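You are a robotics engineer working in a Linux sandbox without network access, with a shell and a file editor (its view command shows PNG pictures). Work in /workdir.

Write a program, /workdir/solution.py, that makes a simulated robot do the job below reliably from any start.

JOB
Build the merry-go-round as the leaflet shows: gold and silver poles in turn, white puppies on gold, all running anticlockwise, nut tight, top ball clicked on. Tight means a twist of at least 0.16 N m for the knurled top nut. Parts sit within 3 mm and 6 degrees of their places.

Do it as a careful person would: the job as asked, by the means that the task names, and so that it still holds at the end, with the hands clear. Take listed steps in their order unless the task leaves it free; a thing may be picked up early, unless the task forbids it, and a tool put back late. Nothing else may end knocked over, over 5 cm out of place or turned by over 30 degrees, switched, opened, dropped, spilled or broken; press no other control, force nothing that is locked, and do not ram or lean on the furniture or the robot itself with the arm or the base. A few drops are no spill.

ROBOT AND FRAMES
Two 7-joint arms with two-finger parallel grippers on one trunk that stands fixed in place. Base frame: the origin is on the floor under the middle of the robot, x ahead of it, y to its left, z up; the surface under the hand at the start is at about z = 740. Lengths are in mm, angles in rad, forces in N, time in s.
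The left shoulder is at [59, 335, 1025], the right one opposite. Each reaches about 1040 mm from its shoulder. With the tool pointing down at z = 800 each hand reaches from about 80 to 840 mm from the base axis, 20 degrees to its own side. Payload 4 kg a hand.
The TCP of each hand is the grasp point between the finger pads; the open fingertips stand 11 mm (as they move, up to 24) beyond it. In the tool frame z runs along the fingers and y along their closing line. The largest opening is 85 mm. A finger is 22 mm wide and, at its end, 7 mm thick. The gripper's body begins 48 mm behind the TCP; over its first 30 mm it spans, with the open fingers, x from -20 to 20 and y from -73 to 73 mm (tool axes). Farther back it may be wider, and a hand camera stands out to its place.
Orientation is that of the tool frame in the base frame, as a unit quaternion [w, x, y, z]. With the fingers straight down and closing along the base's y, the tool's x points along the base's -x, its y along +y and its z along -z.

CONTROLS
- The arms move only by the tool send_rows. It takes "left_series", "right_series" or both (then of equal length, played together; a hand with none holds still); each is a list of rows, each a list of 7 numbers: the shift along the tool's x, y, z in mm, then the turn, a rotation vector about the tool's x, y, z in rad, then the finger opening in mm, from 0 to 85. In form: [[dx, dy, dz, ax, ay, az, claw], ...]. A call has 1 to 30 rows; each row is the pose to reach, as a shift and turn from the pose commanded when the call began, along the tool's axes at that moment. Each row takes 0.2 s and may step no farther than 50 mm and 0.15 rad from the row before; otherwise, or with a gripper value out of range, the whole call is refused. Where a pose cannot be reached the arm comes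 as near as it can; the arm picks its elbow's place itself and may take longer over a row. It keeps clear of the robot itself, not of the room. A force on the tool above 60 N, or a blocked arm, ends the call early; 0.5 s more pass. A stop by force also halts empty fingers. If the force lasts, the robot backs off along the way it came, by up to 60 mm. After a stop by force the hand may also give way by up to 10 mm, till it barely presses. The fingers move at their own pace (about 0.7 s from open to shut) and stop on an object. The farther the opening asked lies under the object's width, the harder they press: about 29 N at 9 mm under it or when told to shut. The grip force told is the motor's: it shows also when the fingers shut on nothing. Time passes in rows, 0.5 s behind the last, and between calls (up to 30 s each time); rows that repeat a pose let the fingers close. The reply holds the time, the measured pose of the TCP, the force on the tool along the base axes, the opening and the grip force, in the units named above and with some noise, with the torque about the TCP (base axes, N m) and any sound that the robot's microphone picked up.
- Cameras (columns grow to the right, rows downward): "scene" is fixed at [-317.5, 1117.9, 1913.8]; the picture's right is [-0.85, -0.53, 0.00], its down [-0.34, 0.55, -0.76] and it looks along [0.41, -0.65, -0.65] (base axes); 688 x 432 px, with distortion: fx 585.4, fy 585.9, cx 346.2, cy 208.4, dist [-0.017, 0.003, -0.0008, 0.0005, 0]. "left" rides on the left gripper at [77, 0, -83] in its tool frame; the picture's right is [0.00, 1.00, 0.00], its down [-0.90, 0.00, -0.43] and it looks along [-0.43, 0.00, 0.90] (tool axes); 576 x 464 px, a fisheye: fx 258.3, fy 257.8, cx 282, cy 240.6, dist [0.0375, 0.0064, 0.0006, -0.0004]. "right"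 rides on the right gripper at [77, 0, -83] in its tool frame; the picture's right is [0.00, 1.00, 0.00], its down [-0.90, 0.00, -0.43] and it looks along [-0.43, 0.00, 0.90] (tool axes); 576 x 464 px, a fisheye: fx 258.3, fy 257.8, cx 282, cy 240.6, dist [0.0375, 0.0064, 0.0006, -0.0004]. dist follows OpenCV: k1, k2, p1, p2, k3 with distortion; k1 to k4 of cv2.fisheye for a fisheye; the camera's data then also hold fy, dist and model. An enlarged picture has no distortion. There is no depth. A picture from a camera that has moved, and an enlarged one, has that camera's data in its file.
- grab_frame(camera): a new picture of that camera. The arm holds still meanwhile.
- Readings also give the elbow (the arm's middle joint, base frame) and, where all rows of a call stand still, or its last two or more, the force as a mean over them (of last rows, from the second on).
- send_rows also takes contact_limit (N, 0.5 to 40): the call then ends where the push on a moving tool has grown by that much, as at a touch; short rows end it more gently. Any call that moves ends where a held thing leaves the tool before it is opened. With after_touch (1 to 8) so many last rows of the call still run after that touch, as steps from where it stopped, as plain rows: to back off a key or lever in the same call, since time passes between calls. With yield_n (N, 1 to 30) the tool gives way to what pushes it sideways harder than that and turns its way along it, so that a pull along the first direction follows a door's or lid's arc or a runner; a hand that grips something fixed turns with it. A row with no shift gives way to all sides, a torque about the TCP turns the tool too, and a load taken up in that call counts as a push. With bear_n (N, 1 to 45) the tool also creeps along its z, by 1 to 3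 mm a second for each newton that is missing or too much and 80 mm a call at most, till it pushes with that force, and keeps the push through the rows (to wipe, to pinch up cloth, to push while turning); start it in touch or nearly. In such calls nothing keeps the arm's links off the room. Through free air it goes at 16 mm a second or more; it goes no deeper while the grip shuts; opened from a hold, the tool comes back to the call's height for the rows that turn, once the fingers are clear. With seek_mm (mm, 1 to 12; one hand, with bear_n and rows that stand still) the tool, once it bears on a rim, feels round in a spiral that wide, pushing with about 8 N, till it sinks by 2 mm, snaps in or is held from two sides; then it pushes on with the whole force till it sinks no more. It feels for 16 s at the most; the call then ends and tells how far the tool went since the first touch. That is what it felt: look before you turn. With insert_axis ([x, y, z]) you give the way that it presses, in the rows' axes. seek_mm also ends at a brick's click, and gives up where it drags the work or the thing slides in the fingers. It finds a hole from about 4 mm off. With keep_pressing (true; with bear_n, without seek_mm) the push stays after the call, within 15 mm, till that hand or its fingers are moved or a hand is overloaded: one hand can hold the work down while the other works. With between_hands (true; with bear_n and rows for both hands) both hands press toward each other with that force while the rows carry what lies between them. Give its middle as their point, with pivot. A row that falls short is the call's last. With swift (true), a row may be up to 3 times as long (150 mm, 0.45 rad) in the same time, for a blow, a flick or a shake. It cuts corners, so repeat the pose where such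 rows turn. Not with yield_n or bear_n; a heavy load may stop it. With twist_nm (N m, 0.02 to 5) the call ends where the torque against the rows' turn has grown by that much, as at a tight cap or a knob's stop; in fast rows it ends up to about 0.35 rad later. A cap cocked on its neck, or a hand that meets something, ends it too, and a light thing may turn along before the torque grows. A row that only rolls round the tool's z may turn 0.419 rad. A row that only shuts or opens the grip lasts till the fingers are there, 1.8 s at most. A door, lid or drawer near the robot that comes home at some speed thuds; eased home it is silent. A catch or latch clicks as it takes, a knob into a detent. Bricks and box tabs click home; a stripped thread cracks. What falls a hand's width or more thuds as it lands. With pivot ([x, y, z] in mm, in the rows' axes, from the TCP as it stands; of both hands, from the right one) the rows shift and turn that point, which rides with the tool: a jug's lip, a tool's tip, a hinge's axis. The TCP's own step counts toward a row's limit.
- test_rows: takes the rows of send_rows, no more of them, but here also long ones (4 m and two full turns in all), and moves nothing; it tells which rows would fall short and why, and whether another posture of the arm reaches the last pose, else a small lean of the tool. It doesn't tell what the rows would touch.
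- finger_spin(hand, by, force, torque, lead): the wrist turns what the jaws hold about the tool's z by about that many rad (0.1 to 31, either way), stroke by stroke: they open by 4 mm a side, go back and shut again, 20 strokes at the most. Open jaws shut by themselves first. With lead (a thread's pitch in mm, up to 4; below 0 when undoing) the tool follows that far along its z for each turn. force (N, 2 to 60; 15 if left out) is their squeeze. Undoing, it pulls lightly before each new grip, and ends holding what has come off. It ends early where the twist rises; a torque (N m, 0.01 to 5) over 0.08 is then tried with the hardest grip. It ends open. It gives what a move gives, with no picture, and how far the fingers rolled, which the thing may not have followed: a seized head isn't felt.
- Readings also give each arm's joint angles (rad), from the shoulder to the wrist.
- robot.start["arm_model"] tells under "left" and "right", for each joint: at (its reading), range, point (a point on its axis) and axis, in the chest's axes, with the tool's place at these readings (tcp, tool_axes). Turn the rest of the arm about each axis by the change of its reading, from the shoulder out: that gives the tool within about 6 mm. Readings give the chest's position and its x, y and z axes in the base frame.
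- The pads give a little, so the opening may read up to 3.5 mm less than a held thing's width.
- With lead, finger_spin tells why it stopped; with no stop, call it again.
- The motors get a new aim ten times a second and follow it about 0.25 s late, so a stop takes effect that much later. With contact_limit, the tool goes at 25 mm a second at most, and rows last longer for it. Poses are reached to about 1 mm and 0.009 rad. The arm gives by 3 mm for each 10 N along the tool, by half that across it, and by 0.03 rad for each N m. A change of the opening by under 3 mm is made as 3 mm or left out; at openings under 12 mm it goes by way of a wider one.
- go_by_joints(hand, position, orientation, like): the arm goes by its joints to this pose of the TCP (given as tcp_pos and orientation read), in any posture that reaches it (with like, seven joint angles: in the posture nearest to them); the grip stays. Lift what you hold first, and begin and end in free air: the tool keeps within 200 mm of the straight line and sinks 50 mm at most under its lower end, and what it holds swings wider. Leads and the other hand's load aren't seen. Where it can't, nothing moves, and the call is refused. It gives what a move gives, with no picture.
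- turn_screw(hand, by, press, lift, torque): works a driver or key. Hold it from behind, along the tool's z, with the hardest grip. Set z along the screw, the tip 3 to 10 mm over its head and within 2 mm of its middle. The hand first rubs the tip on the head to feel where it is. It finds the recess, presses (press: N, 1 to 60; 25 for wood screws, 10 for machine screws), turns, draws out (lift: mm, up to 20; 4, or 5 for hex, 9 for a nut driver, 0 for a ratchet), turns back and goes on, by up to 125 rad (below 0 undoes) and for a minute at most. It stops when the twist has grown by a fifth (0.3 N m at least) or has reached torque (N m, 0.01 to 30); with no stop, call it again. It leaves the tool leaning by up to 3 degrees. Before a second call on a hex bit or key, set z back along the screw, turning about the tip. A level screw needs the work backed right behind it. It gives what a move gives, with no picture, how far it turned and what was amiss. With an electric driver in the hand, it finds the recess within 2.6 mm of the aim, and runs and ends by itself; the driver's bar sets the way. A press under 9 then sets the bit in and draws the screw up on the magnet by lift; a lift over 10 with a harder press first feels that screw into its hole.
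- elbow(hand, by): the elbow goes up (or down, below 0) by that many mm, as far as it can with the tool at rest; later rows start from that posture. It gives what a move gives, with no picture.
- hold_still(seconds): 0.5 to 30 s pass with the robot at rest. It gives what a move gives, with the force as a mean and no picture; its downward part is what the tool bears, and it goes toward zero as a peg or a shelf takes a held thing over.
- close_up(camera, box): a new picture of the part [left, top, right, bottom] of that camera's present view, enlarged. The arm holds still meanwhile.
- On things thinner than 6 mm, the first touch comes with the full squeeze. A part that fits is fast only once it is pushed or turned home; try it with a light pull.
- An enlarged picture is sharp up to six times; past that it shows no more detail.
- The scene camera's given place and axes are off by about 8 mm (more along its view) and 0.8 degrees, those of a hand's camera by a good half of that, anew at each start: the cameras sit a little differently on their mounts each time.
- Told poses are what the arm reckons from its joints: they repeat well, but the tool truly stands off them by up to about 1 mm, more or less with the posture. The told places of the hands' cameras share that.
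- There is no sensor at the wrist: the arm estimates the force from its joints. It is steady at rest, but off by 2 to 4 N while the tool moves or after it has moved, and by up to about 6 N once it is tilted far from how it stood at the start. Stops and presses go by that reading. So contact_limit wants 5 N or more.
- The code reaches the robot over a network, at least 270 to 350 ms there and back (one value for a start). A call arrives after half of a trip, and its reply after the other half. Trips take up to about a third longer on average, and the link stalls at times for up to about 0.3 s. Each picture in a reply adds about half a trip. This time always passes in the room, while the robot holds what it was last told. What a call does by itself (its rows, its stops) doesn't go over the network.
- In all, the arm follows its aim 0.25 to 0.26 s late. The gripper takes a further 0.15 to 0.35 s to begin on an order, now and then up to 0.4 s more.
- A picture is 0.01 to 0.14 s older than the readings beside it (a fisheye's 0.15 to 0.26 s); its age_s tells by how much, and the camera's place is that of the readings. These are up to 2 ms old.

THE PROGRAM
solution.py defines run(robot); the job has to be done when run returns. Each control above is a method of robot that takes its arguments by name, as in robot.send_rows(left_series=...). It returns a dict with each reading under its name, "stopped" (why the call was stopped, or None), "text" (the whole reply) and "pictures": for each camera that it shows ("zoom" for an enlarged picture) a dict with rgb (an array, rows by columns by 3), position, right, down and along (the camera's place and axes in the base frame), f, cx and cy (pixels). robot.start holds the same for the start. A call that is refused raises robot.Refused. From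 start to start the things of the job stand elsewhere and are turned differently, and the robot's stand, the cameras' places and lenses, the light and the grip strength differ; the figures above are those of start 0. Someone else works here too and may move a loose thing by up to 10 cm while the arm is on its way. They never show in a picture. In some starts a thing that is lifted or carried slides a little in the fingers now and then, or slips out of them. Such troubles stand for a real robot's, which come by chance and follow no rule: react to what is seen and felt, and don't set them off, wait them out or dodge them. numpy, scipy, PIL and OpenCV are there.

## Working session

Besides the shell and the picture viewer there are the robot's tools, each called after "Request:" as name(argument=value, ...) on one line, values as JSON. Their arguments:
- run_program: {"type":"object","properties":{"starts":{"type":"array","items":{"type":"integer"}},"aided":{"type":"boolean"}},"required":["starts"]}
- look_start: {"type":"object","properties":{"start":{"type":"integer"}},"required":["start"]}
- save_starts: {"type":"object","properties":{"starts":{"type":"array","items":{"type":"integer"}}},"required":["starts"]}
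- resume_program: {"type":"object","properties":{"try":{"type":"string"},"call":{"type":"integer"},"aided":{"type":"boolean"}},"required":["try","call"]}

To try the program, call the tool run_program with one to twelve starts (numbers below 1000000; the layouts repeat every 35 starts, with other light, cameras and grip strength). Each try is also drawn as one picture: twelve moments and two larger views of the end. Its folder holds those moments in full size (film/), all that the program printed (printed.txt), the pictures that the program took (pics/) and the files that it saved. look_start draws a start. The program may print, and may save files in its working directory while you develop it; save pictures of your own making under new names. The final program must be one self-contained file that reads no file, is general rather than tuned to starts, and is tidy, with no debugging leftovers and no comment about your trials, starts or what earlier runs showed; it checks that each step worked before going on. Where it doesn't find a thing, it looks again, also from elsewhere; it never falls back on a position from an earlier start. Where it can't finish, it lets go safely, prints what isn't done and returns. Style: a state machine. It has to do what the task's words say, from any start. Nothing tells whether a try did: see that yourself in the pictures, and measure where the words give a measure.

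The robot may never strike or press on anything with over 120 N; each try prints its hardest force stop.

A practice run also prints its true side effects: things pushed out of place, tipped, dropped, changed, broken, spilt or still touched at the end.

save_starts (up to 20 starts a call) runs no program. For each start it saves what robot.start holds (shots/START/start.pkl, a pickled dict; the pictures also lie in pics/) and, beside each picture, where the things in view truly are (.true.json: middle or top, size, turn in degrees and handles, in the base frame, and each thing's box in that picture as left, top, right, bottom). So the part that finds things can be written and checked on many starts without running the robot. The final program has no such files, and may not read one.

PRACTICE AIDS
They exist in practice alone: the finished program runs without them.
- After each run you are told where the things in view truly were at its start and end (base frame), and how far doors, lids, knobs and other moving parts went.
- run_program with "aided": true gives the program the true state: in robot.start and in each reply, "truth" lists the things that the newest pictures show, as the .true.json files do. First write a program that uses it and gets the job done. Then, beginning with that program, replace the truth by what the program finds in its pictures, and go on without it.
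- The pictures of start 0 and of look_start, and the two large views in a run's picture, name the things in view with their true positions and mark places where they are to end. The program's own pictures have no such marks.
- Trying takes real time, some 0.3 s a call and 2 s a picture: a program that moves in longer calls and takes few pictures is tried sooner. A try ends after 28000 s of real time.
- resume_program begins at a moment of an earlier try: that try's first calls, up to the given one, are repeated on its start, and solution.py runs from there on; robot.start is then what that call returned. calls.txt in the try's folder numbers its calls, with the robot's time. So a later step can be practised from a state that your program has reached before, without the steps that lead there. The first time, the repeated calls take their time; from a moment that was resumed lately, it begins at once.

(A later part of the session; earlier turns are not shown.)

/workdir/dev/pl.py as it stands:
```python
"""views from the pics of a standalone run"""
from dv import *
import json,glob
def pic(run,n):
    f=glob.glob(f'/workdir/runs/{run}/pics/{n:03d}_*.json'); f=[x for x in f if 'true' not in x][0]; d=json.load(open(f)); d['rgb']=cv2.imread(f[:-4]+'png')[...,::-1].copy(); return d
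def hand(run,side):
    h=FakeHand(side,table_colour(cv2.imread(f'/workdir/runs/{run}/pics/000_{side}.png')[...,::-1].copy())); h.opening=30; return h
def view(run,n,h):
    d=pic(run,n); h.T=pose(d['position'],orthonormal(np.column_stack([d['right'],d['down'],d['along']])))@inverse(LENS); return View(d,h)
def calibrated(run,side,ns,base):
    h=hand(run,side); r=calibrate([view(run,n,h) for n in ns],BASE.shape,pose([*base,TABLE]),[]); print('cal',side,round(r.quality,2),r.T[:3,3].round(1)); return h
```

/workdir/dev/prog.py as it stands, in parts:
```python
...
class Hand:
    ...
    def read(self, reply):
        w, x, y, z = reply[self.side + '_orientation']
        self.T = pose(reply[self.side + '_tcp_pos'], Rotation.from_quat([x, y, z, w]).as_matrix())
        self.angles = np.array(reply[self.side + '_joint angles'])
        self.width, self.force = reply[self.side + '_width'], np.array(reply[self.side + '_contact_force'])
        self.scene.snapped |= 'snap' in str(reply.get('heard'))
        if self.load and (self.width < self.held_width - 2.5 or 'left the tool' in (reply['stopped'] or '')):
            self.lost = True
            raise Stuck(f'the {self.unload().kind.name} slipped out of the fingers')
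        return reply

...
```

View /workdir/dev/m1.png

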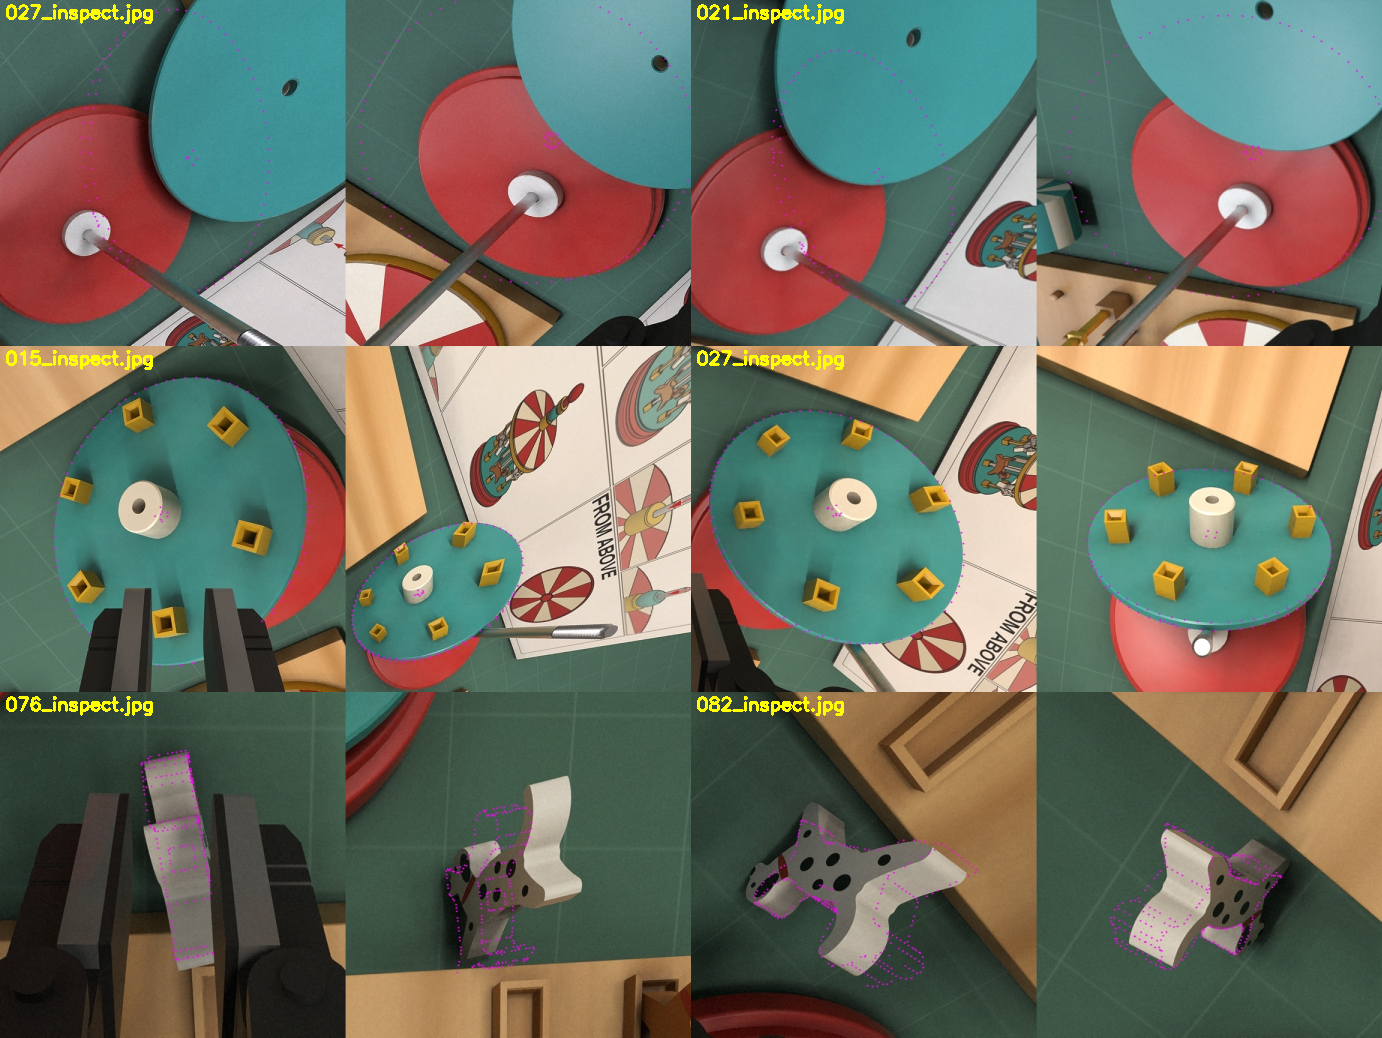

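```bash
cd /workdir/runs; for f in $(ls -d 0[2-4]*_start*); do n=$(grep -h 'slipped' $f/printed.txt 2>/dev/null | grep -v forced | sed 's/ slipped out of the fingers//; s/the //' | tr '\n' ';'); d=$(grep -c 'Not done' $f/printed.txt 2>/dev/null); [ -n "$n" ] && echo "$f nd=$d $n"; done
```

```text
020_start7 nd=0 grasp: nut;
024_start1 nd=1 grasp: gold pole;search: brown puppy;
026_start10 nd=0 grasp: nut;
026_start15 nd=1 insert: spacer;
026_start6 nd=0 grasp: gold pole;
026_start8 nd=1 grasp: silver pole;
026_start9 nd=1 grasp: drum;
034_start21 nd=0 grasp: silver pole;
034_start22 nd=0 insert: spacer;insert: canopy;
034_start25 nd=0 grasp: top ball;
034_start26 nd=0 grasp: silver pole;
036_start29 nd=0 grasp: nut;
036_start32 nd=0 insert: silver pole;
041_start1 nd=0 grasp: gold pole;
041_start5 nd=0 insert: turntable;grasp: silver pole;insert: white puppy;
042_start77 nd=1 grasp: brown puppy;
042_start79 nd=1 insert: white puppy;
042_start80 nd=1 insert: spacer;
043_start77 nd=1 grasp: bearing ring;grasp: turntable;
```

```bash
cd /workdir/dev; sed -n 60,295p src/10_geometry.py; cat src/30_vision.py
```

```text
def twist(a, b):
    """By how much two poses differ about the vertical."""
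    return abs(wrap(heading(a[:3, 0]) - heading(b[:3, 0])))


def flat(angle):
    return np.array([np.cos(angle), np.sin(angle), 0.0])


def thin_out(count, most):
    return np.unique(np.linspace(0, count - 1, min(count, most)).astype(int))


def steps(low, high, size):
    count = max(1, round((high - low) / size))
    return low + (np.arange(count) + 0.5) * (high - low) / count


def samples(*columns):
    return np.stack(np.broadcast_arrays(*columns), 1)


class Outline:
    """A closed polygon with its signed distance field."""
    CELL, MARGIN = 0.25, 24.0

    def __init__(self, corners):
        self.corners = np.array(corners, float)
        ahead = np.roll(self.corners, -1, axis=0)
        if (self.corners[:, 0] * ahead[:, 1] - self.corners[:, 1] * ahead[:, 0]).sum() < 0:
            self.corners = self.corners[::-1]
        self.sides = np.roll(self.corners, -1, axis=0) - self.corners
        self.normals = unit(self.sides[:, ::-1] * [1, -1])
        self.low, self.high = self.corners.min(0) - self.MARGIN, self.corners.max(0) + self.MARGIN
        width, height = np.ceil((self.high - self.low) / self.CELL).astype(int) + 1
        mask = np.zeros((height, width), np.uint8)
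        cv2.fillPoly(mask, [np.round((self.corners - self.low) / self.CELL * 16).astype(np.int32)], 1, shift=4)
        outside = cv2.distanceTransform(1 - mask, cv2.DIST_L2, 5)
        inside = cv2.distanceTransform(mask, cv2.DIST_L2, 5)
        self.field = (outside - inside + mask) * self.CELL

    def about_axis(self):
        """For the profile of a solid body: one that has no side along the axis."""
        return Outline([(r or -30, z) for r, z in self.corners]) if self.corners[:, 0].min() == 0 else self

    def distance(self, u, v):
        cu, cv = np.clip(u, self.low[0], self.high[0]), np.clip(v, self.low[1], self.high[1])
        near = self.field[((cv - self.low[1]) / self.CELL + 0.5).astype(int),
                          ((cu - self.low[0]) / self.CELL + 0.5).astype(int)]
        return near + np.hypot(u - cu, v - cv)

    def walk(self, spacing):
        """Points along the sides, each with the number of its side."""
        counts = np.maximum(1, np.round(np.linalg.norm(self.sides, axis=1) / spacing)).astype(int)
        side = np.repeat(np.arange(len(counts)), counts)
        share = np.concatenate([(np.arange(n) + 0.5) / n for n in counts])
        return self.corners[side] + self.sides[side] * share[:, None], side


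class Shape:
    """A rigid body: distance fields, edge samples and coloured surface samples.

    An edge sample is a point, its tangent and the normals of its two faces; a surface sample is a
    point and its normal.
    """

    def __init__(self, fields, edges, skin, colours):
        self.fields, self.edges, self.skin, self.colours = fields, edges, skin, colours
        points = skin[:, 0]
        self.middle, self.half = (points.max(0) + points.min(0)) / 2, (points.max(0) - points.min(0)) / 2
        self.radius = np.linalg.norm(points - self.middle, axis=1).max() + 2

    def __add__(self, other):
        return Shape(self.fields + other.fields, np.concatenate([self.edges, other.edges]),
                     np.concatenate([self.skin, other.skin]), np.concatenate([self.colours, other.colours]))

    def at(self, T):
        def move(samples):
            moved = samples @ T[:3, :3].T
            moved[:, 0] += T[:3, 3]
            return moved
        back = inverse(T)
        return Shape([(field, frame @ back) for field, frame in self.fields],
                     move(self.edges), move(self.skin), self.colours)

    def painted(self, colour, where):
        """The same body with another colour on the surface points that `where` picks."""
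        return Shape(self.fields, self.edges, self.skin, np.where(where(*self.skin[:, 0].T), colour, self.colours))

    def only(self, where):
        """The same body, to be looked for only by the edges and surface points that `where` picks."""
        return Shape(self.fields, self.edges[where(*self.edges[:, 0].T)], *[a[where(*self.skin[:, 0].T)] for a in (self.skin, self.colours)])

    def plain(self):
        """The same body, as an obstacle that is not looked for."""
        return Shape(self.fields, self.edges[:0], self.skin, np.full(len(self.skin), PLAIN))

    def distance(self, points):
        return np.min([field(carry(frame, points)) for field, frame in self.fields], axis=0)

    def hides(self, points, eye):
        """Which of the points lie behind this body, seen from the eye."""
        way = unit(eye - points)
        along = ((self.middle - points) * way).sum(1)
        miss = np.linalg.norm(points + along[:, None] * way - self.middle, axis=1)
        hidden = np.zeros(len(points), bool)
        travelled = np.maximum(0.8, along - self.radius)
        end = np.minimum(along + self.radius, np.linalg.norm(eye - points, axis=1) - 30)
        live = np.flatnonzero((miss < self.radius) & (travelled < end))
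        for step in range(30):
            if not len(live):
                break
            gap = self.distance(points[live] + way[live] * travelled[live, None])
            hidden[live] = gap < -0.3
            travelled[live] += np.maximum(gap, 0.8 + 0.1 * step)
            live = live[~hidden[live] & (travelled[live] < end[live])]
        return hidden

    def contour(self, eye, most, wanted):
        """Wanted edge points seen from the eye, the direction across each, and which ones are silhouette."""
        point, tangent, first, second = self.edges.transpose(1, 0, 2)
        sight = eye - point
        a, b = (first * sight).sum(1) > 0, (second * sight).sum(1) > 0
        crease = (first * second).sum(1) < np.cos(0.5)
        pick = np.flatnonzero((a != b) | (crease & a))
        pick = pick[wanted(point[pick])]
        pick = pick[thin_out(len(pick), 2 * most)]
        pick = pick[~self.hides(point[pick] + 0.3 * unit(first[pick] + second[pick]), eye)]
        pick = pick[thin_out(len(pick), most)]
        across = unit(np.cross(tangent[pick], sight[pick]))
        across *= np.where((across * (first[pick] + second[pick])).sum(1) < 0, -1, 1)[:, None]
        return point[pick], across, (a != b)[pick]

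    def face(self, eye, most, wanted):
        """Wanted surface points well seen from the eye, their colours, and which share of all they stand for."""
        point, normal = self.skin.transpose(1, 0, 2)
        facing = np.flatnonzero((normal * unit(eye - point)).sum(1) > 0.35)
        pick = np.random.default_rng(0).permutation(facing[wanted(point[facing])])
        share, pick = len(pick) / max(len(facing), 1), pick[:2 * most]
        pick = pick[~self.hides(point[pick] + 0.3 * normal[pick], eye)][:most]
        return point[pick], self.colours[pick], share


def lathe(profile, colour=PLAIN, spacing=2.0):
    """A body turned about z from a closed profile of (radius, height) corners."""
    outline = Outline(profile)
    section = outline.about_axis()

    def ring(vector, angles):
        return np.c_[vector[0] * np.cos(angles), vector[0] * np.sin(angles), np.full(len(angles), vector[1])]

    def spread(radius):
        return np.linspace(0, 2 * np.pi, int(max(12, 2 * np.pi * radius / spacing)), endpoint=False)

    edges, skin = [], []
    for k, corner in enumerate(outline.corners):
        if corner[0] > 0:
            angles = spread(1.5 * corner[0])
            edges.append(np.stack([ring(corner, angles), ring((1, 0), angles + np.pi / 2),
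                                   ring(outline.normals[k - 1], angles), ring(outline.normals[k], angles)], 1))
    angles = np.linspace(0, 2 * np.pi, 72, endpoint=False)
    for point, k in zip(*outline.walk(spacing / 1.5)):
        if point[0] > 0 and outline.normals[k, 0] > 0.1:
            edges.append(np.stack([ring(point, angles), ring(unit(outline.sides[k]), angles),
                                   ring(outline.normals[k], angles - np.pi / 72),
                                   ring(outline.normals[k], angles + np.pi / 72)], 1))
    for point, k in zip(*outline.walk(spacing)):
        if point[0] > 0:
            skin.append(np.stack([ring(point, spread(point[0])), ring(outline.normals[k], spread(point[0]))], 1))
    skin = np.concatenate(skin)
    return Shape([(lambda p: section.distance(np.hypot(p[:, 0], p[:, 1]), p[:, 2]), np.eye(4))],
                 np.concatenate(edges), skin, np.full(len(skin), colour))


def square(profile, colour=PLAIN, spacing=1.5):
    """A body of square section about z from a closed profile of (half width, height) corners."""
    outline = Outline(profile)
    section = outline.about_axis()
    edges, skin = [], []
    for k, (half, z) in enumerate(outline.corners):
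        if half > 0:
            (r0, z0), (r1, z1) = outline.normals[k - 1], outline.normals[k]
            edges.append(samples(samples(half, steps(-half, half, spacing / 1.5), z), Y, [r0, 0, z0], [r1, 0, z1]))
    for (half, z), k in zip(*outline.walk(spacing)):
        if half > 0:
            (dr, dz), (nr, nz) = outline.sides[k], outline.normals[k]
            edges.append(np.array([[[half, half, z], unit([dr, dr, dz]), [nr, 0, nz], [0, nr, nz]]]))
            skin.append(samples(samples(half, steps(-half, half, spacing), z), [nr, 0, nz]))
    edges, skin = (np.concatenate([np.concatenate(side) @ turn(Z, k * np.pi / 2) for k in range(4)]) for side in (edges, skin))
    return Shape([(lambda p: section.distance(np.abs(p[:, :2]).max(1), p[:, 2]), np.eye(4))],
                 edges, skin, np.full(len(skin), colour))


def prism(corners, half_width, colour=PLAIN, spacing=2.0):
    """A body drawn out along y from an outline of (x, z) corners."""
    outline = Outline(corners)

    def lift(points, y):
        points = np.atleast_2d(points)
        return np.stack(np.broadcast_arrays(points[:, 0], y, points[:, 1]), 1)

    def field(p):
        across, along = outline.distance(p[:, 0], p[:, 2]), np.abs(p[:, 1]) - half_width
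        return np.hypot(np.maximum(across, 0), np.maximum(along, 0)) + np.minimum(np.maximum(across, along), 0)

    (x0, z0), (x1, z1) = outline.corners.min(0), outline.corners.max(0)
    grid = np.stack(np.meshgrid(steps(x0, x1, spacing), steps(z0, z1, spacing)), -1).reshape(-1, 2)
    grid = grid[outline.distance(*grid.T) < 0]
    rim, side = outline.walk(spacing / 1.5)
    edges, skin = [], []
    for sign in (-1, 1):
        edges.append(samples(lift(rim, sign * half_width), lift(unit(outline.sides[side]), 0),
                             lift(outline.normals[side], 0), sign * Y))
        skin.append(samples(lift(grid, sign * half_width), sign * Y))
    for y in steps(-half_width, half_width, spacing / 1.5):
        edges.append(samples(lift(outline.corners, y), Y, lift(np.roll(outline.normals, 1, 0), 0),
                             lift(outline.normals, 0)))
    rim, side = outline.walk(spacing)
    for y in steps(-half_width, half_width, spacing):
        skin.append(samples(lift(rim, y), lift(outline.normals[side], 0)))
    skin = np.concatenate(skin)
    return Shape([(field, np.eye(4))], np.concatenate(edges), skin, np.full(len(skin), colour))


def block(half_x, half_y, bottom, top, colour=PLAIN, spacing=2.0):
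    return prism([(-half_x, bottom), (half_x, bottom), (half_x, top), (-half_x, top)], half_y, colour, spacing)


def tube(bore, radius, bottom, top, colour=PLAIN, spacing=2.0):
    return lathe([(bore, bottom), (radius, bottom), (radius, top), (bore, top)], colour, spacing)


def joined(shapes):
    return functools.reduce(Shape.__add__, shapes)
# ---------------------------------------------------------------- seeing

def chroma(rgb):
    """Redness, blueness and brightness, as logarithms."""
    red, green, blue = np.moveaxis(np.log(rgb.astype(np.float32) + 6), -1, 0)
    return np.stack([red - green, blue - green, green], -1)


def table_colour(rgb):
    """The chroma of the green cutting mat, against which all colours are judged."""
    values = chroma(cv2.blur(rgb, (3, 3))).reshape(-1, 3)
    middle = np.array([-0.32, -0.15])
    for reach in (0.18, 0.1, 0.06):
        middle = np.median(values[np.linalg.norm(values[:, :2] - middle[:2], axis=1) < reach], axis=0)
    return middle


def ramp(values, nothing, full):
    return np.clip((values - nothing) / (full - nothing), 0, 1)


def pixels(picture, local):
    """Where points of the camera's frame lie in its picture."""
    side, depth = local[..., :2], local[..., 2:]
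    if picture.get('model') == 'fisheye':
        radius = np.maximum(np.linalg.norm(side, axis=-1, keepdims=True), 1e-6)
        angle = np.arctan2(radius, depth)
        side = side / radius * angle * np.polyval([*picture['dist'][::-1], 1], angle ** 2)
    else:
        side = side / np.maximum(depth, 1e-3)
    return side * [picture['f'], picture.get('fy', picture['f'])] + [picture['cx'], picture['cy']]


def in_frame(picture, local, border=3):
    spot = pixels(picture, local)
    inside = (spot > border) & (spot < np.array(picture['rgb'].shape[1::-1]) - border)
    return inside.all(-1) & (unit(local)[..., 2] > 0.5)


class View:
    """A picture of a hand's camera, with the pose that the hand had."""

    def __init__(self, picture, hand):
        self.picture, self.hand = picture, hand
        axes = orthonormal(np.column_stack([picture['right'], picture['down'], picture['along']]))
        self.tool = pose(hand.T[:3, 3], axes @ LENS[:3, :3].T)
        self.screens = hand.bodies(self.tool)
        self.blurs = {}

    @property
    def eye(self):
        return carry(self.tool, self.hand.lens[:3, 3])

    def local(self, points):
        return carry(inverse(self.tool @ self.hand.lens), points)

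    def grain(self, point):
        """The size of a pixel at this point, in mm."""
        return np.linalg.norm(point - self.eye) / self.picture['f']

    def frames(self, points):
        return in_frame(self.picture, self.local(points))

    def sees(self, points, solids):
        seen = self.frames(points)
        for shape, T in self.screens + solids:
            if seen.any():
                back = inverse(T)
                seen[seen] = ~shape.hides(carry(back, points[seen]), carry(back, self.eye))
        return seen

    def sample(self, image, points):
        spot = pixels(self.picture, self.local(points)).astype(np.float32)
        return cv2.remap(image, spot[..., 0], spot[..., 1], cv2.INTER_LINEAR, borderMode=cv2.BORDER_REPLICATE)

    def tones(self, blur):
        """The blurred picture on a scale where equal steps stand out equally."""
        blur = round(2 * blur) / 2
        if blur not in self.blurs:
            scale = 120 / np.exp(self.hand.green[2])
            self.blurs[blur] = cv2.GaussianBlur(np.sqrt(self.picture['rgb'].astype(np.float32) * np.float32(scale) + 8), (0, 0), blur)
        return self.blurs[blur]

    def noise(self):
        """The slope that the tones have where there is no edge."""
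        tones = self.tones(1)
        return np.median(np.linalg.norm(tones[2::4, ::4] - tones[:-2:4, ::4], axis=2)) / 2

    def colours(self):
        """For each colour, how well each pixel matches it."""
        rgb = cv2.GaussianBlur(self.picture['rgb'], (0, 0), 0.6 if self.picture['f'] < 400 else 1.2)
        red, blue, light = np.moveaxis((chroma(rgb) - self.hand.green).astype(np.float32), -1, 0)
        maps = {RED: ramp(red, 0.75, 0.95) * ramp(blue + 0.2 * red, -0.12, 0.05),
                TEAL: ramp(blue - 0.35 * red, 0.06, 0.13) * ramp(red, 0.22, 0.1) * ramp(light, -0.9, -0.6),
                GOLD: np.maximum(ramp(blue + 0.75 * red, -0.05, -0.2) * ramp(blue, -0.25, -0.4),
                                 ramp(blue + 1.5 * red, 0.5, 0.38) * ramp(blue, -0.02, -0.1) * ramp(light, 0.3, 0.45)),
                WHITE: ramp(red, 0.15, 0.24) * ramp(red, 0.58, 0.47) * ramp(blue, -0.12, -0.02) * ramp(light, 0.1, 0.35),
                BROWN: ramp(red - 0.5 * blue, 0.76, 0.9) * ramp(blue + 0.2 * red, 0.0, -0.1),
                WOOD: ramp(red, 0.36, 0.46) * ramp(red, 0.95, 0.8) * ramp(blue, -0.02, -0.1) * ramp(blue, -0.6, -0.45),
                GREEN: ramp(np.hypot(red, 1.5 * blue), 0.24, 0.14)}
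        return maps | {colour + STRIPED: np.maximum(maps[colour], maps[WHITE]) for colour in (RED, TEAL)}

    def unexplained(self, colour, solids):
        """Where the picture shows this colour and none of the known things accounts for it."""
        known = np.zeros(self.picture['rgb'].shape[:2], np.uint8)
        for shape, T in solids:
            own = shape.colours % STRIPED == colour % STRIPED
            if colour == WHITE or colour >= STRIPED:
                own |= (shape.colours == WHITE) | (shape.colours >= STRIPED) | (shape is SILVER_POLE.shape)
            points = carry(T, shape.skin[own, 0])
            points = points[in_frame(self.picture, self.local(points), -20)]
            reach = int(np.clip(shape.radius / 30, 2, 8) / self.grain(T[:3, 3]) + 1.5)
            for spot in pixels(self.picture, self.local(points)).round().astype(int).tolist():
                cv2.circle(known, spot, reach, 1, -1)
        return self.colours[colour] * (1 - known)

    def contour(self, shape, T, solids, most):
        """The edge points of a shape that this view shows, in the shape's frame."""
        points, across, outer = shape.contour(carry(inverse(T), self.eye), most, lambda points: self.frames(carry(T, points)))
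        seen = self.sees(carry(T, points), solids)
        return points[seen], across[seen], outer[seen]

    def edges(self, points, across, reach):
        """How far along `across` the nearest clear edge lies from each point, and how clear it is."""
        grain = self.grain(points.mean(0))
        reach = max(reach, 1.5 * grain)
        steps = np.linspace(-1.5 * reach, 1.5 * reach, 2 * int(min(3 * reach / grain, 40)) + 3)
        blur = max(1.0, (steps[1] - steps[0]) / grain)
        tones = self.sample(self.tones(blur), points[:, None] + steps[:, None] * across[:, None])
        slope = np.linalg.norm(np.gradient(tones, axis=1), axis=2) * blur * grain / (steps[1] - steps[0])
        left, middle, right = slope[:, :-2], slope[:, 1:-1], slope[:, 2:]
        merit = np.where((middle >= left) & (middle > right), np.sqrt(middle) * np.exp(-0.5 * (steps[1:-1] / reach) ** 2), 0)
        best = np.arange(len(points)), merit.argmax(1)
        nudge = (left[best] - right[best]) / (2 * (left[best] - 2 * middle[best] + right[best]) - 1e-9)
        return (steps[1:-1][best[1]] + np.clip(nudge, -1, 1) * (steps[1] - steps[0]),
                ramp(middle[best] - 3 * self.noise, 0, 0.22) * (merit[best] > 0))


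def likeness(view, shape, T, shifts, solids, pace):
    """How much the view looks like the shape at each of these shifts from T, and how much of it is in view."""
    eye = carry(inverse(T), view.eye)
    inside, colours, share = shape.face(eye, 90, lambda points: view.frames(carry(T, points)))
    seen = view.sees(carry(T, inside), solids)
    share *= seen.sum() / max(len(seen), 1)
    rim, across, outer = view.contour(shape, T, solids, 90) if share > 0.1 else ([], [], [])
    if len(rim) < 12:
        return np.zeros(len(shifts)), 0.0
    inside, colours = carry(T, inside[seen])[None] + shifts[:, None], colours[seen]
    rim, across = carry(T, rim)[None] + shifts[:, None], across @ T[:3, :3].T
    grain = view.grain(T[:3, 3])
    blur = max(1.0, 0.5 * pace / grain)

    def step(way):
        ahead, behind = (view.sample(view.tones(blur), rim + sign * blur * grain * way) for sign in (1, -1))
        return ramp(np.linalg.norm(ahead - behind, axis=-1), 0.1, 1.2)

    def match(colour):
        def mean(colour_map):
            return view.sample(view.colours[colour_map], inside[:, colours == colour]).mean(1)
        if colour < STRIPED:
            return mean(colour)
        return ramp(mean(colour), 0, 0.7) * ramp(mean(colour - STRIPED), -0.03, 0.1) * ramp(mean(WHITE), -0.02, 0.2)

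    sharp = (step(across) - 0.7 * step(np.cross(across, unit(view.eye - T[:3, 3])))).mean(1)
    tints = [(match(colour), np.sqrt(count)) for colour, count in Counter(colours).items() if colour != PLAIN and count > 2]
    if not tints:
        return 2 * sharp * (1 - view.sample(view.colours[GOLD], inside).mean(1)), share
    tint = np.exp(np.average([np.log(share + 0.03) for share, _ in tints], 0, [weight for _, weight in tints]))
    main = Counter(colours[colours != PLAIN]).most_common(1)[0][0]
    spill = 0.0
    if outer.any():
        spill = view.sample(view.colours[main], rim[:, outer] + (2.5 * grain + 0.6 * pace) * across[outer]).mean(1)
    return tint * (1 - 0.8 * spill) ** 2 * (0.5 + np.maximum(sharp, 0)), share


def scan(views, shape, starts, reach, pace, solids):
    """The likeliest pose among level shifts of the given poses, with its likeness."""
    steps = np.arange(-round(reach / pace), round(reach / pace) + 1) * pace
    shifts = np.array([(x, y, 0.0) for x in steps for y in steps])
    best = (-1.0, starts[0])
    for T in starts:
        scores, shares = zip(*[likeness(view, shape, T, shifts, solids, pace) for view in views])
        total = np.array(shares) @ np.array(scores) / max(sum(shares), 0.6)
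        if total.max() > best[0]:
            best = (float(total.max()), shifted(T, shifts[total.argmax()]))
    return best


def robust_step(rows, gaps, weights, scale, stiffness, pull):
    """The step that closes the gaps best, heeding outliers ever less, against springs to the start."""
    step = np.zeros(rows.shape[1])
    for k in range(8):
        heed = weights / (1 + ((gaps - rows @ step) / (0.15 + 0.3 * scale * 0.7 ** k)) ** 2)
        step = np.linalg.solve(rows.T @ (rows * heed[:, None]) + np.diag(stiffness), rows.T @ (heed * gaps) - stiffness * pull)
    return step


def narrowing(reach, least):
    return [*np.geomspace(max(reach, least), least, 2 + int(3 * np.log(max(reach / least, 1)))), least]


Fit = namedtuple('Fit', 'T quality')
FAIR, GOOD, SURE = 0.5, 0.75, 0.9


def share_found(across, gap, clear, grain):
    """The share of a shape's edges that the picture shows; edges of a rare direction count for more."""
    alike = ((across @ across.T) ** 8).mean(1)
    return float(np.average((clear > 0.1) & (np.abs(gap) < 0.3 + grain), weights=1 / (alike + 0.08)))


def fit(views, shape, T, doubt, solids, reach=2.5, axes=np.eye(3), pivot=None):
    """Lays the shape's edges on those of the pictures.

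    `doubt` tells how far T may be off along and about the three axes. The quality is the share of
    edges that were found, in the view that fits worst.
    """
    pivot = shape.middle if pivot is None else pivot
    stiffness, moved = 1 / np.array([*doubt, 0.2]) ** 2, np.zeros(7)
    for k, scale in enumerate(narrowing(reach, 0.5)):
        if k % 3 == 0:
            contours = [(view, *view.contour(shape, T, solids, 320)[:2]) for view in views]
            contours = [contour for contour in contours if len(contour[1]) > 25]
            if not contours:
                return Fit(T, 0.0)
        centre, rows, gaps, weights, found = carry(T, pivot), [], [], [], []
        for view, points, across in contours:
            points, across = carry(T, points), across @ T[:3, :3].T
            gap, clear = view.edges(points, across, scale)
            grain = view.grain(centre)
            rows.append(np.c_[across @ axes, np.cross(points - centre, across) @ axes, np.ones(len(gap))])
            gaps.append(gap - moved[6])
            weights.append(clear * 25 / (0.1 + grain) ** 2 / max(len(gap), 150))
            found.append((across, gap, clear, grain))
        step = robust_step(np.vstack(rows), np.concatenate(gaps), np.concatenate(weights), scale, stiffness, moved)
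        moved += step
        swing = turn(axes @ step[3:6], 1)
        T = pose(centre + axes @ step[:3] - swing @ centre, swing) @ T
    return Fit(T, min(share_found(*edges) for edges in found))


def calibrate(views, shape, T, solids):
    """Corrects the place of the hand's camera from views from all sides of one thing, whose height is known."""
    hand = views[0].hand
    stiffness = 1 / np.array([50, 50, 0.01, 0.3] + [10] * 3 + [0.03] * 3 + [0.3, 1]) ** 2
    apparent = []
    for view in views:
        rough = scan([view], shape, [T], 15, 1.5, solids)[1]
        rough = scan([view], shape, [rough], 3, 1, solids)[1]
        apparent.append(fit([view], shape, rough, [3, 3, 3, 0.01, 0.01, 0.03], solids).T)
    for scale in (1.5, 2, 1.5, 1, 0.7, 0.5, 0.5):
        rows, gaps, weights, found = [], [], [], []
        for view, seeming in zip(views, apparent):
            local, across, _ = view.contour(shape, seeming, solids, 320)
            if len(local) < 40:
                return Fit(T, 0.0)
            points, across = carry(seeming, local), across @ seeming[:3, :3].T
            gap, clear = view.edges(points, across, scale)
            camera, grain = (view.tool @ hand.lens)[:3, :3], view.grain(T[:3, 3])
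            rows.append(np.c_[across, np.cross(points - T[:3, 3], across)[:, 2], -across @ camera,
                              -np.cross(points - view.eye, across) @ camera, np.ones(len(gap)), np.full(len(gap), grain)])
            gaps.append(gap + ((points - carry(T, local)) * across).sum(1))
            weights.append(clear)
            found.append(share_found(across, gap, clear, grain))
        step = robust_step(np.vstack(rows), np.concatenate(gaps), np.concatenate(weights),
                           scale if apparent[0] is T else 30, stiffness, 0)
        T = pose(T[:3, 3] + step[:3], turn(Z, step[3]) @ T[:3, :3])
        hand.lens = hand.lens @ pose(step[4:7], turn(step[7:10], 1))
        apparent = [T] * len(views)
    return Fit(T, float(min(found)))
```

```bash
cd /workdir/runs; for f in 026_start15 034_start22 036_start32 041_start5; do echo == $f; grep -B7 'insert: .*slipped' $f/log.txt | grep -E '^\[|call|!!|pick|fit#' | cut -c1-200; done
```

```text
== 026_start15
[184 t=396 real=512] inspect spacer
[190 t=408 real=525] grasp spacer
   pick right tilt 42 yaw -61 open 36 cost 1.63
   fit#21 q=0.94 at [ 419.4 -208.   774.9] d=[0.3 0.  0.2] rot=[-0.  0.  0.] lean=0.5
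[197 t=421 real=537] insert spacer
   call 199 go_by_joints stopped=stopped (right hand): the held thing left the tool; the commanded pose is now the measured one {'heard': 'thud'}  right: F=[-1.1, 0.1, 0.9] w=0.0 p=[389.2, -181.5, 988
  !! insert: the spacer slipped out of the fingers
== 034_start22
[257 t=550 real=637] inspect spacer
[263 t=564 real=649] grasp spacer
   pick right tilt 42 yaw -60 open 36 cost 1.85
   fit#23 q=0.99 at [ 370.2 -307.5  772.5] d=[-0.  -0.   0.1] rot=[-0. -0. -0.] lean=0.0
[270 t=577 real=659] insert spacer
   call 273 go_by_joints stopped=stopped (right hand): the held thing left the tool; the commanded pose is now the measured one {'heard': 'thud'}  right: F=[0.4, 1.8, -0.2] w=0.0 p=[366.0, -140.9, 976
  !! insert: the spacer slipped out of the fingers
[796 t=1620 real=1831] inspect canopy
[803 t=1632 real=1842] grasp canopy
   pick right tilt 0 yaw 150 open 42 cost -0.05
   fit#128 q=1.00 at [ 542.5 -322.9  780.9] d=[-0.2 -0.1  0.1] rot=[ 0.  0. -0.] lean=0.0
[810 t=1646 real=1854] insert canopy
   call 811 send_rows stopped=stopped in row 3 (right hand): the held thing left the tool; the commanded pose is now the measured one {}  right: F=[0.7, 1.0, -0.3] w=0.0 p=[542.7, -322.8, 954.1]
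  !! insert: the canopy slipped out of the fingers
== 036_start32
[259 t=592 real=751] grasp silver pole
   pick right tilt 0 yaw 90 open 20 cost 2.5
   fit#33 q=0.98 at [ 373.7 -235.3  806. ] d=[ 0. -0. -0.] rot=[-0.  0.  0.] lean=0.1 true-[-0.7  0.3 -0. ]
[266 t=605 real=760] insert silver pole
   call 268 go_by_joints stopped=stopped (right hand): the held thing left the tool; the commanded pose is now the measured one {'heard': 'thud'}  right: F=[-0.1, 2.6, -0.8] w=0.0 p=[516.8, 8.4, 1028.
  !! insert: the silver pole slipped out of the fingers
== 041_start5
[133 t=326 real=457] inspect turntable
[139 t=336 real=466] grasp turntable
   pick left tilt 40 yaw -90 open 44 cost 0.23
   fit#11 q=0.87 at [543.6 210.3 770.6] d=[0.2 0.  0. ] rot=[-0. -0. -0.] lean=0.0 true-[-0.6 -0.3  1.4]
[146 t=350 real=476] insert turntable
   call 147 send_rows stopped=stopped in row 5 (left hand): the held thing left the tool; the commanded pose is now the measured one {'heard': 'thud'}  left: F=[-1.9, -0.2, -2.2] w=0.0 p=[544.0, 218.4
  !! insert: the turntable slipped out of the fingers
[549 t=1132 real=1306] grasp white puppy
   pick left tilt 22 yaw -90 open 26 cost 4.86
   fit#86 q=0.86 at [365.7 208.9 778.7] d=[-0.  0.  0.] rot=[-0.  -0.   0.1] lean=0.0 true-[-0.7  0.1 -1.7]
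[556 t=1146 real=1317] insert white puppy
   call 558 go_by_joints stopped=stopped (left hand): the held thing left the tool; the commanded pose is now the measured one {'heard': 'thud'}  left: F=[-0.2, 0.2, 0.6] w=0.0 p=[453.3, 122.5, 999.8]
  !! insert: the white puppy slipped out of the fingers
```

```bash
cd /workdir/dev; cat t39.py t40.py t41.py 2>/dev/null | head -120
```

```text
from t37 import *
job=built(18,0.1)
for s in job.steps[:3]: s.part.put(s.carrier.T@s.seat,s.carrier)
for s in (job.steps[4],job.steps[0]):
  seat=s.carrier.T@s.seat; print(s.part.kind.name)
  for z,dep in ((18.5,6.5),(19.5,5.5)):
    for tilt in (-22,-20,-19,-18,-17,-15,15,17,18,19,20,22):
        st=styles(12,z*Z,0,dep,(tilt,))[0]; tool=seat@inverse(st.grip); out=[]
        for op in (12,18,22):
            out.append(min(job.scene.clearance(carry(T,pts),m,[s.part]) for T in upward(tool,s.entry+HOVER) for pts,m in guarded(op)))
        print(z,tilt,np.round(out,1),end=' ; ')
    print()
from pl import *
run='042_start79'
H=[calibrated(run,s,ns,(426,-61)) for s,ns in (('right',(34,37,41,45,49,52,56,60)),('left',(67,71,74,77,81,84,88,91)))]
sc=Scene(); tray=Thing(PUPPY_TRAY); tray.put(pose([455,225,740],turn(Z,np.radians(8)))@pose([-58,0,0])); sc.things=[tray]
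for k,i in ((BROWN_PUPPY,0),(BROWN_PUPPY,2),(BROWN_PUPPY,4),(WHITE_PUPPY,5)):
    t=Thing(k); t.put(tray.T@CRADLES[i]); sc.things.append(t); print(t.middle.round())
p=Thing(WHITE_PUPPY); sc.things.append(p); ims=[]
pairs=[(599,603),(607,610),(636,640),(675,679),(714,717),(743,746),(781,785),(819,823),(849,852)]
for pr in pairs[int(sys.argv[1])::2]:
    V=[view(run,n,H[1]) for n in pr]; p.put(resting(p.shape,[PUPPY_RESTS[30]],np.array([278,165,0]),[758])[0]); p.misses=[1]
    t=time.time(); r=measured(V,p,sc); pts=carry(r.T,p.shape.skin[:,0]); print(pr,'q %.2f'%r.quality,((pts.min(0)+pts.max(0))/2).round(1),r.T[2,:3].round(2),'%.0fs'%(time.time()-t),flush=True)
    ims+=[cv2.resize(draw(v,[(p.shape,r.T)]),(300,300)) for v in V]
tile(ims,len(ims)//2,f'/workdir/dev/m{int(sys.argv[1])+1}.png')
"""random drop poses: is there a grip?"""
from t37 import *
import collections
def staged(n,k,rng):
    job,_=harness.offline(lay[n]); job.steps=job.all_steps
    for s in job.steps[:k]:
        T=s.carrier.T@s.seat
        if s.state==job.choose or s.state==job.screw: s.part.put(pose(T[:3,3],turn(Z,rng.uniform(0,1))) if s.part is job.turntable else T,s.carrier)
    job.steps=job.steps[k:]; return job
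def dropped(job,rng):
    p=job.part; sc=job.scene; a=p.middle; b=job.base.middle
    def clear(T):
        pts=carry(T,p.shape.skin[:,0]); pts=pts[pts[:,2]>pts[:,2].min()+1.2]; return sc.clearance(pts,np.zeros(len(pts)),[p])
    while True:
        place=a+(b-a)*rng.uniform(0,1)+rng.normal(size=3)*45
        rests=[r for r in p.kind.usual_rests if r[2,2]<0.9 or p not in job.poles+job.puppies]
        fl=float(sc.floor(place[None],[p])[0])
        if fl>800 or sc.inside_table(place)<20: continue
        T=resting(p.shape,[rests[rng.integers(len(rests))]],place,[fl])[0]
        if clear(T)<0: continue
        if rng.random()<0.5:
            d=flat(rng.uniform(0,7))
            for i in range(60):
                N=shifted(T,d)
                if clear(N)<0 or abs(sc.floor(carry(N,p.shape.middle)[None],[p])[0]-fl)>1: break
                T=N
        return T,fl
if __name__=='__main__':
  rng=np.random.default_rng(int(sys.argv[1])); t0=time.time(); C=collections.Counter()
  while time.time()-t0<float(sys.argv[2]):
    n=rng.choice(sorted(lay)); k=rng.choice([0,2,3,*range(4,16),18,19,22])
    try: job=staged(n,k,rng)
    except Exception: continue
    p=job.part
    if p.T is None: continue
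    T,fl=dropped(job,rng); p.put(T); t=time.time()
    if plan_pick(job.hands,p,p.grips): r='usual'
    else:
        g=any_grips(job.scene,p); r='any' if plan_pick(job.hands,p,g) else 'NONE'
        if r=='NONE': pickle.dump((n,k,[(None if x.carrier is None else job.scene.things.index(x.carrier),x.offset) for x in job.scene.things]),open(f'/tmp/none_{sys.argv[1]}_{sum(C.values())}.pkl','wb')); print(sum(C.values()),n,p.kind.name,p.middle.round(),'floor',round(fl),'r',round(np.linalg.norm((p.middle-job.base.middle)[:2])),len(g),'%.0fs'%(time.time()-t),flush=True)
    C[(p.kind.name.split()[-1],r)]+=1
  print(sorted(C.items()))
```

```bash
cd /workdir/dev; cat t37.py | head -30; cat pl.py | head -40; python3 - <<'E'
import numpy as np
from scipy.spatial import ConvexHull
o=np.array([(-26.2, 1), (-15.2, 2.5), (-9.7, 7), (9.8, 7), (16.3, 2.5), (25.8, 2.5), (17.6, 13), (19.8, 19), (21.8, 24.2),
               (26.3, 25), (28.3, 27), (28.5, 29.5), (27.3, 31.5), (24.8, 32.3), (23.3, 35.5), (20.3, 37.6), (17.3, 38.1),
               (14.3, 37.2), (12, 34.5), (11.3, 31), (11.1, 27), (8.3, 23.2), (3.3, 23.9), (-2.7, 23.9), (-8.7, 23),
               (-13.2, 21.5), (-16.7, 22.7), (-19.7, 25.5), (-21.3, 29.5), (-21.4, 33), (-23.1, 33.8), (-25.2, 30),
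               (-24.7, 25), (-22.2, 20.5), (-19.4, 17.5), (-18.7, 13)])
a=np.roll(o,-1,0); cr=o[:,0]*a[:,1]-o[:,1]*a[:,0]; c=((o+a)*cr[:,None]).sum(0)/3/cr.sum(); print(c)
h=o[ConvexHull(o).vertices]
for p,q in zip(h,np.roll(h,-1,0)):
    d=q-p; L=np.linalg.norm(d); t=(c-p)@d/L; n=np.array([d[1],-d[0]])/L
    if 0<t<L: print(p,q,round(L,1),round(t,1),'normal angle from -z',np.degrees(np.arctan2(n[0],-n[1])).round(1),np.arctan2(n[0],-n[1]).round(3))
E
```

```text
"""puppy placement feasibility round the turntable, per layout"""
from dv import *
import harness,prog as P,glob,re,os
lay={}
for r in sorted(glob.glob('/workdir/runs/0*_start*')):
    n=int(r.split('start')[1])%35; c=sorted(glob.glob(r+'/ck_*.pkl'),key=lambda f:int(re.findall(r'\d+',f)[-1]))
    if c and int(re.findall(r'\d+',c[0])[-1])<120 and int(r.split('/')[-1][:3])>=24: lay[n]=c[0]
def built(n,yaw):
    job,_=harness.offline(lay[n]); job.steps=job.all_steps
    for s in list(job.steps):
        if s.part in job.puppies: break
        T=s.carrier.T@s.seat
        s.part.put(pose(T[:3,3],turn(Z,yaw)) if s.part is job.turntable else T,s.carrier); job.steps.pop(0)
    return job
if __name__=='__main__':
  for n in map(int,sys.argv[1:]):
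    if n not in lay: print(n,'none'); continue
    res={}
    for yaw in (0,20,40,60,80,100):
        try: job=built(n,np.radians(yaw))
        except Exception as e: print(n,'err',e); break
        for s in job.steps[:6]:
            seat=s.carrier.T@s.seat; a=round(np.degrees(heading(s.carrier.middle-job.base.middle)))%360
            best=np.inf
            for h in job.hands:
                for st in s.part.grips:
                    if st.width==12 and best>3:
                        p=plan_place(h,s.part,12,st.grip,seat,s.entry)
                        if p: best=min(best,p.cost+st.cost)
            res[(s.part.kind.name[0],a)]=best; s.part.put(seat,s.carrier)
"""views from the pics of a standalone run"""
from dv import *
import json,glob
def pic(run,n):
    f=glob.glob(f'/workdir/runs/{run}/pics/{n:03d}_*.json'); f=[x for x in f if 'true' not in x][0]; d=json.load(open(f)); d['rgb']=cv2.imread(f[:-4]+'png')[...,::-1].copy(); return d
def hand(run,side):
    h=FakeHand(side,table_colour(cv2.imread(f'/workdir/runs/{run}/pics/000_{side}.png')[...,::-1].copy())); h.opening=30; return h
def view(run,n,h):
    d=pic(run,n); h.T=pose(d['position'],orthonormal(np.column_stack([d['right'],d['down'],d['along']])))@inverse(LENS); return View(d,h)
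def calibrated(run,side,ns,base):
    h=hand(run,side); r=calibrate([view(run,n,h) for n in ns],BASE.shape,pose([*base,TABLE]),[]); print('cal',side,round(r.quality,2),r.T[:3,3].round(1)); return h
[ 2.41050221 17.50427195]
[17.3 38.1] [-23.1  33.8] 40.6 17.0 normal angle from -z -173.9 -3.036
[-23.1  33.8] [-25.2  30. ] 4.3 1.9 normal angle from -z -118.9 -2.076
[-25.2  30. ] [-26.2   1. ] 29.0 11.5 normal angle from -z -92.0 -1.605
[-26.2   1. ] [25.8  2.5] 52.0 29.1 normal angle from -z 1.7 0.029
[25.8  2.5] [28.3 27. ] 24.6 12.6 normal angle from -z 84.2 1.469
```

```bash
cd /workdir/dev; cat dv.py; cat t34.py | head -30
```

```text
from prog import *
import pickle,time,sys
class FakeHand:
    def __init__(s,side,green): s.side=side; s.green=green; s.lens=LENS; s.load=None
    def bodies(s,T): return [(gripper(s.opening),T)]
def load(f):
    d=pickle.load(open(f,'rb')); H={s:FakeHand(s,g) for s,g in d['green'].items()}; V=[]
    for e in d['log']:
        h=H[e['hand']]; h.T=e['tool']; h.opening=e['opening']; v=View(e['pic'],h); v.tag=e['tag']; V.append(v)
    return V,H,d
def plane(v,o,a,b,ra,rb,res,step=5,img=None):
    us=np.arange(ra[0],ra[1],res); ws=np.arange(rb[1],rb[0],-res)
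    P=np.array(o,float)+us[None,:,None]*np.array(a,float)+ws[:,None,None]*np.array(b,float)
    im=v.sample(v.picture['rgb'] if img is None else img,P)[...,::-1].copy(); ov=im.copy()
    for u in range(int(np.ceil(ra[0]/step))*step,int(ra[1]),step):
        x=int(round((u-ra[0])/res)); cv2.line(ov,(x,0),(x,len(ws)),(255,0,0),1)
        if u%(2*step)==0: [cv2.putText(i,str(u),(x+2,12),0,0.4,(255,0,0),1) for i in (im,ov)]
    for w in range(int(np.ceil(rb[0]/step))*step,int(rb[1]),step):
        y=int(round((rb[1]-w)/res)); cv2.line(ov,(0,y),(len(us),y),(255,0,0),1)
        if w%(2*step)==0: [cv2.putText(i,str(w),(2,y-2),0,0.4,(255,0,0),1) for i in (im,ov)]
    return cv2.addWeighted(im,0.7,ov,0.3,0)
def tile(ims,cols,out='/workdir/dev/m1.png',width=None):
    rows=[]
    for k in range(0,len(ims),cols):
        r=ims[k:k+cols]; h=max(i.shape[0] for i in r); rows.append(np.hstack([np.pad(i,((0,h-i.shape[0]),(0,3),(0,0))) for i in r]))
    w=max(r.shape[1] for r in rows); M=np.vstack([np.pad(r,((0,3),(0,w-r.shape[1]),(0,0))) for r in rows])
    if width: M=cv2.resize(M,None,fx=width/w,fy=width/w,interpolation=cv2.INTER_AREA)
    cv2.imwrite(out,M)
def draw(v,items,scale=1,solids=(),text=None):
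    im=cv2.resize(v.picture['rgb'][...,::-1].copy(),None,fx=scale,fy=scale,interpolation=cv2.INTER_CUBIC)
    for shape,T in items:
        P=v.contour(shape,T,list(solids),400)[0]
        for u in pixels(v.picture,v.local(carry(T,P))): cv2.circle(im,tuple(np.round(((u+0.5)*scale-0.5)*8).astype(int).tolist()),6,(255,0,255),-1,cv2.LINE_AA,3)
    if text: cv2.putText(im,text,(5,22),0,0.7,(0,0,0),4); cv2.putText(im,text,(5,22),0,0.7,(0,255,255),2)
    return im
def classes(v):
    pal={RED:(0,0,255),TEAL:(255,200,0),GOLD:(0,230,255),WHITE:(255,255,255),BROWN:(0,60,140),WOOD:(120,160,200),GREEN:(0,90,0)}
    im=np.zeros(v.picture['rgb'].shape,np.float32)
    for c in (GREEN,WOOD,BROWN,WHITE,TEAL,RED,GOLD): a=v.colours[c][...,None]; im=im*(1-a)+a*np.array(pal[c],np.float32)
    return im.astype(np.uint8)
def truth(d,n): return [np.array(t['centre']) for t in d['truth'] if n in t['name']]
def fitparams(name,make,x0,views,names,solids=(),Ls=(8,5,3,2,1.5,1,1),h=0.5):
    x=np.array(x0,float); hs=np.ones(len(x))*h
    def resid(x,M):
        sh,T=make(x); r=[]
        for v,Q,n,w,P0 in M:
            P,m,s=sh.contour(carry(inverse(T),v.eye),3000); P=carry(T,P); m=m@T[:3,:3].T
            D=np.linalg.norm(P0[:,None]-P[None],axis=2)+15*(1-n@m.T); j=D.argmin(1)
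            r.append(((Q-P[j])*m[j]).sum(1))
        return np.concatenate(r)
    for Lr in Ls:
        sh,T=make(x); M=[]
        for v in views:
            P,n,_=v.contour(sh,T,list(solids),200)
            if len(P)<15: continue
            P=carry(T,P); n=n@T[:3,:3].T; d,w=v.edges(P,n,Lr); M.append((v,P+d[:,None]*n,n,w,P))
        w0=np.concatenate([m[3] for m in M]); r=resid(x,M)
        J=np.stack([np.clip((resid(x-e*hs,M)-resid(x+e*hs,M))/(2*h),-8,8) for e in np.eye(len(x))],1); dx=np.zeros(len(x))
        for it in range(6):
            w=w0/(1+((r-J@dx)/(0.3+Lr/2*0.7**it))**2); dx=np.linalg.solve(J.T@(J*w[:,None])+0.1*np.eye(len(x)),J.T@(w*r))
        x+=dx
    print(name,dict(zip(names.split(),x.round(1).tolist())),'res',np.median(abs(r)).round(2))
    return x
def cal_truth(views,items):
    hand=views[0].hand
    for scale in narrowing(8,0.7):
        rows,gaps,ws=[],[],[]
        for v in views:
            for shape,T in items:
                P,n,_=v.contour(shape,T,[],200)
                if len(P)<40: continue
                P=carry(T,P); n=n@T[:3,:3].T; g,w=v.edges(P,n,scale); C=(v.tool@hand.lens)[:3,:3]
                rows.append(np.c_[-n@C,-np.cross(P-v.eye,n)@C]); gaps.append(g); ws.append(w)
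        x=robust_step(np.vstack(rows),np.concatenate(gaps),np.concatenate(ws),2*scale,np.array([.01]*3+[100]*3),0)
        hand.lens=hand.lens@pose(x[:3],turn(x[3:],1))
    e=inverse(LENS)@hand.lens; return e[:3,3].round(1),np.degrees(rotvec(e[:3,:3])).round(2)
def cal_all(V,H,d):
    b=truth(d,'base')[0]; t=truth(d,'turntable')[0]; r=truth(d,'ring')[0]
    items=[(lathe([(0,6),(92,6),(92,15.6),(85,15.6),(85,24),(4,24),(4,214),(0,214)],spacing=3),pose([b[0],b[1],740])),
      (lathe([(4.45,0),(86,0),(86,6),(15,6),(15,27),(4.45,27)],spacing=3),pose([t[0],t[1],758])),(tube(4.45,18,0,9),pose([r[0],r[1],758]))]
    return [cal_truth([v for v in V if v.hand.side==s],items) for s in H]
def loadfit(f):
    d=pickle.load(open(f,'rb')); V=[]
    for e in d['views']:
        h=FakeHand('x',e['green']); h.lens=e['lens']; h.T=e['tool']; h.opening=round(min(85,e['width'])); V.append(View(e['pic'],h))
    return V,d
"""in_fingers old vs new against truth"""
from dv import *
import prog as P,prog_old as O,re,os
K={k.name:k for k in vars(P).values() if isinstance(k,Kind)}; KO={k.name:k for k in vars(O).values() if isinstance(k,O.Kind)}
n=0
for run in sys.argv[1:]:
  for l in open(run+'/log.txt'):
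    m=re.match(r'\s+held#(\d+) q=([\d.]+) at \[(.*?)\] d=\[(.*?)\]',l)
    if not m or (float(m[2])>0.85 and np.linalg.norm(np.array(m[4].split(),float))<3): continue
    V,d=loadfit(f'{run}/fits/{int(m[1]):03d}.pkl'); v=V[0]; k=K[d['shape']]; sh=k.shape; T0=d['T']; w=d['views'][0]['width']
    v.screens=[(gripper(round(w-1.5)),v.tool)]; g=inverse(v.tool)@T0
    pivot=carry(inverse(d['found']),np.array(m[3].split(),float)); solids=[(K[a].shape,b) for a,b in d['solids']]
    t=time.time(); r=in_fingers(v,sh,g,pivot,solids); t=time.time()-t; n+=1
    def err(T):
        pts=carry(T,sh.skin[:,0]); mid=(pts.min(0)+pts.max(0))/2
        c=[np.array(x['centre'])-mid for x in (d['truth'] or []) if k.name.split()[-1].replace('spacer','column') in x['name']]
        return min(c,key=np.linalg.norm).round(1) if c else None
    e0,e1=err(d['found']),err(r.T); moved=np.linalg.norm(carry(r.T,sh.middle)-carry(d['found'],sh.middle))
    if moved>0.7 or (e1 is not None and 2.8<np.linalg.norm(e1)<30): print(run[-11:],m[1],d['shape'],'old',m[2],e0,'new %.2f'%r.quality,e1,'moved %.1f'%moved,'t %.1f'%t,flush=True)
print(n)
```

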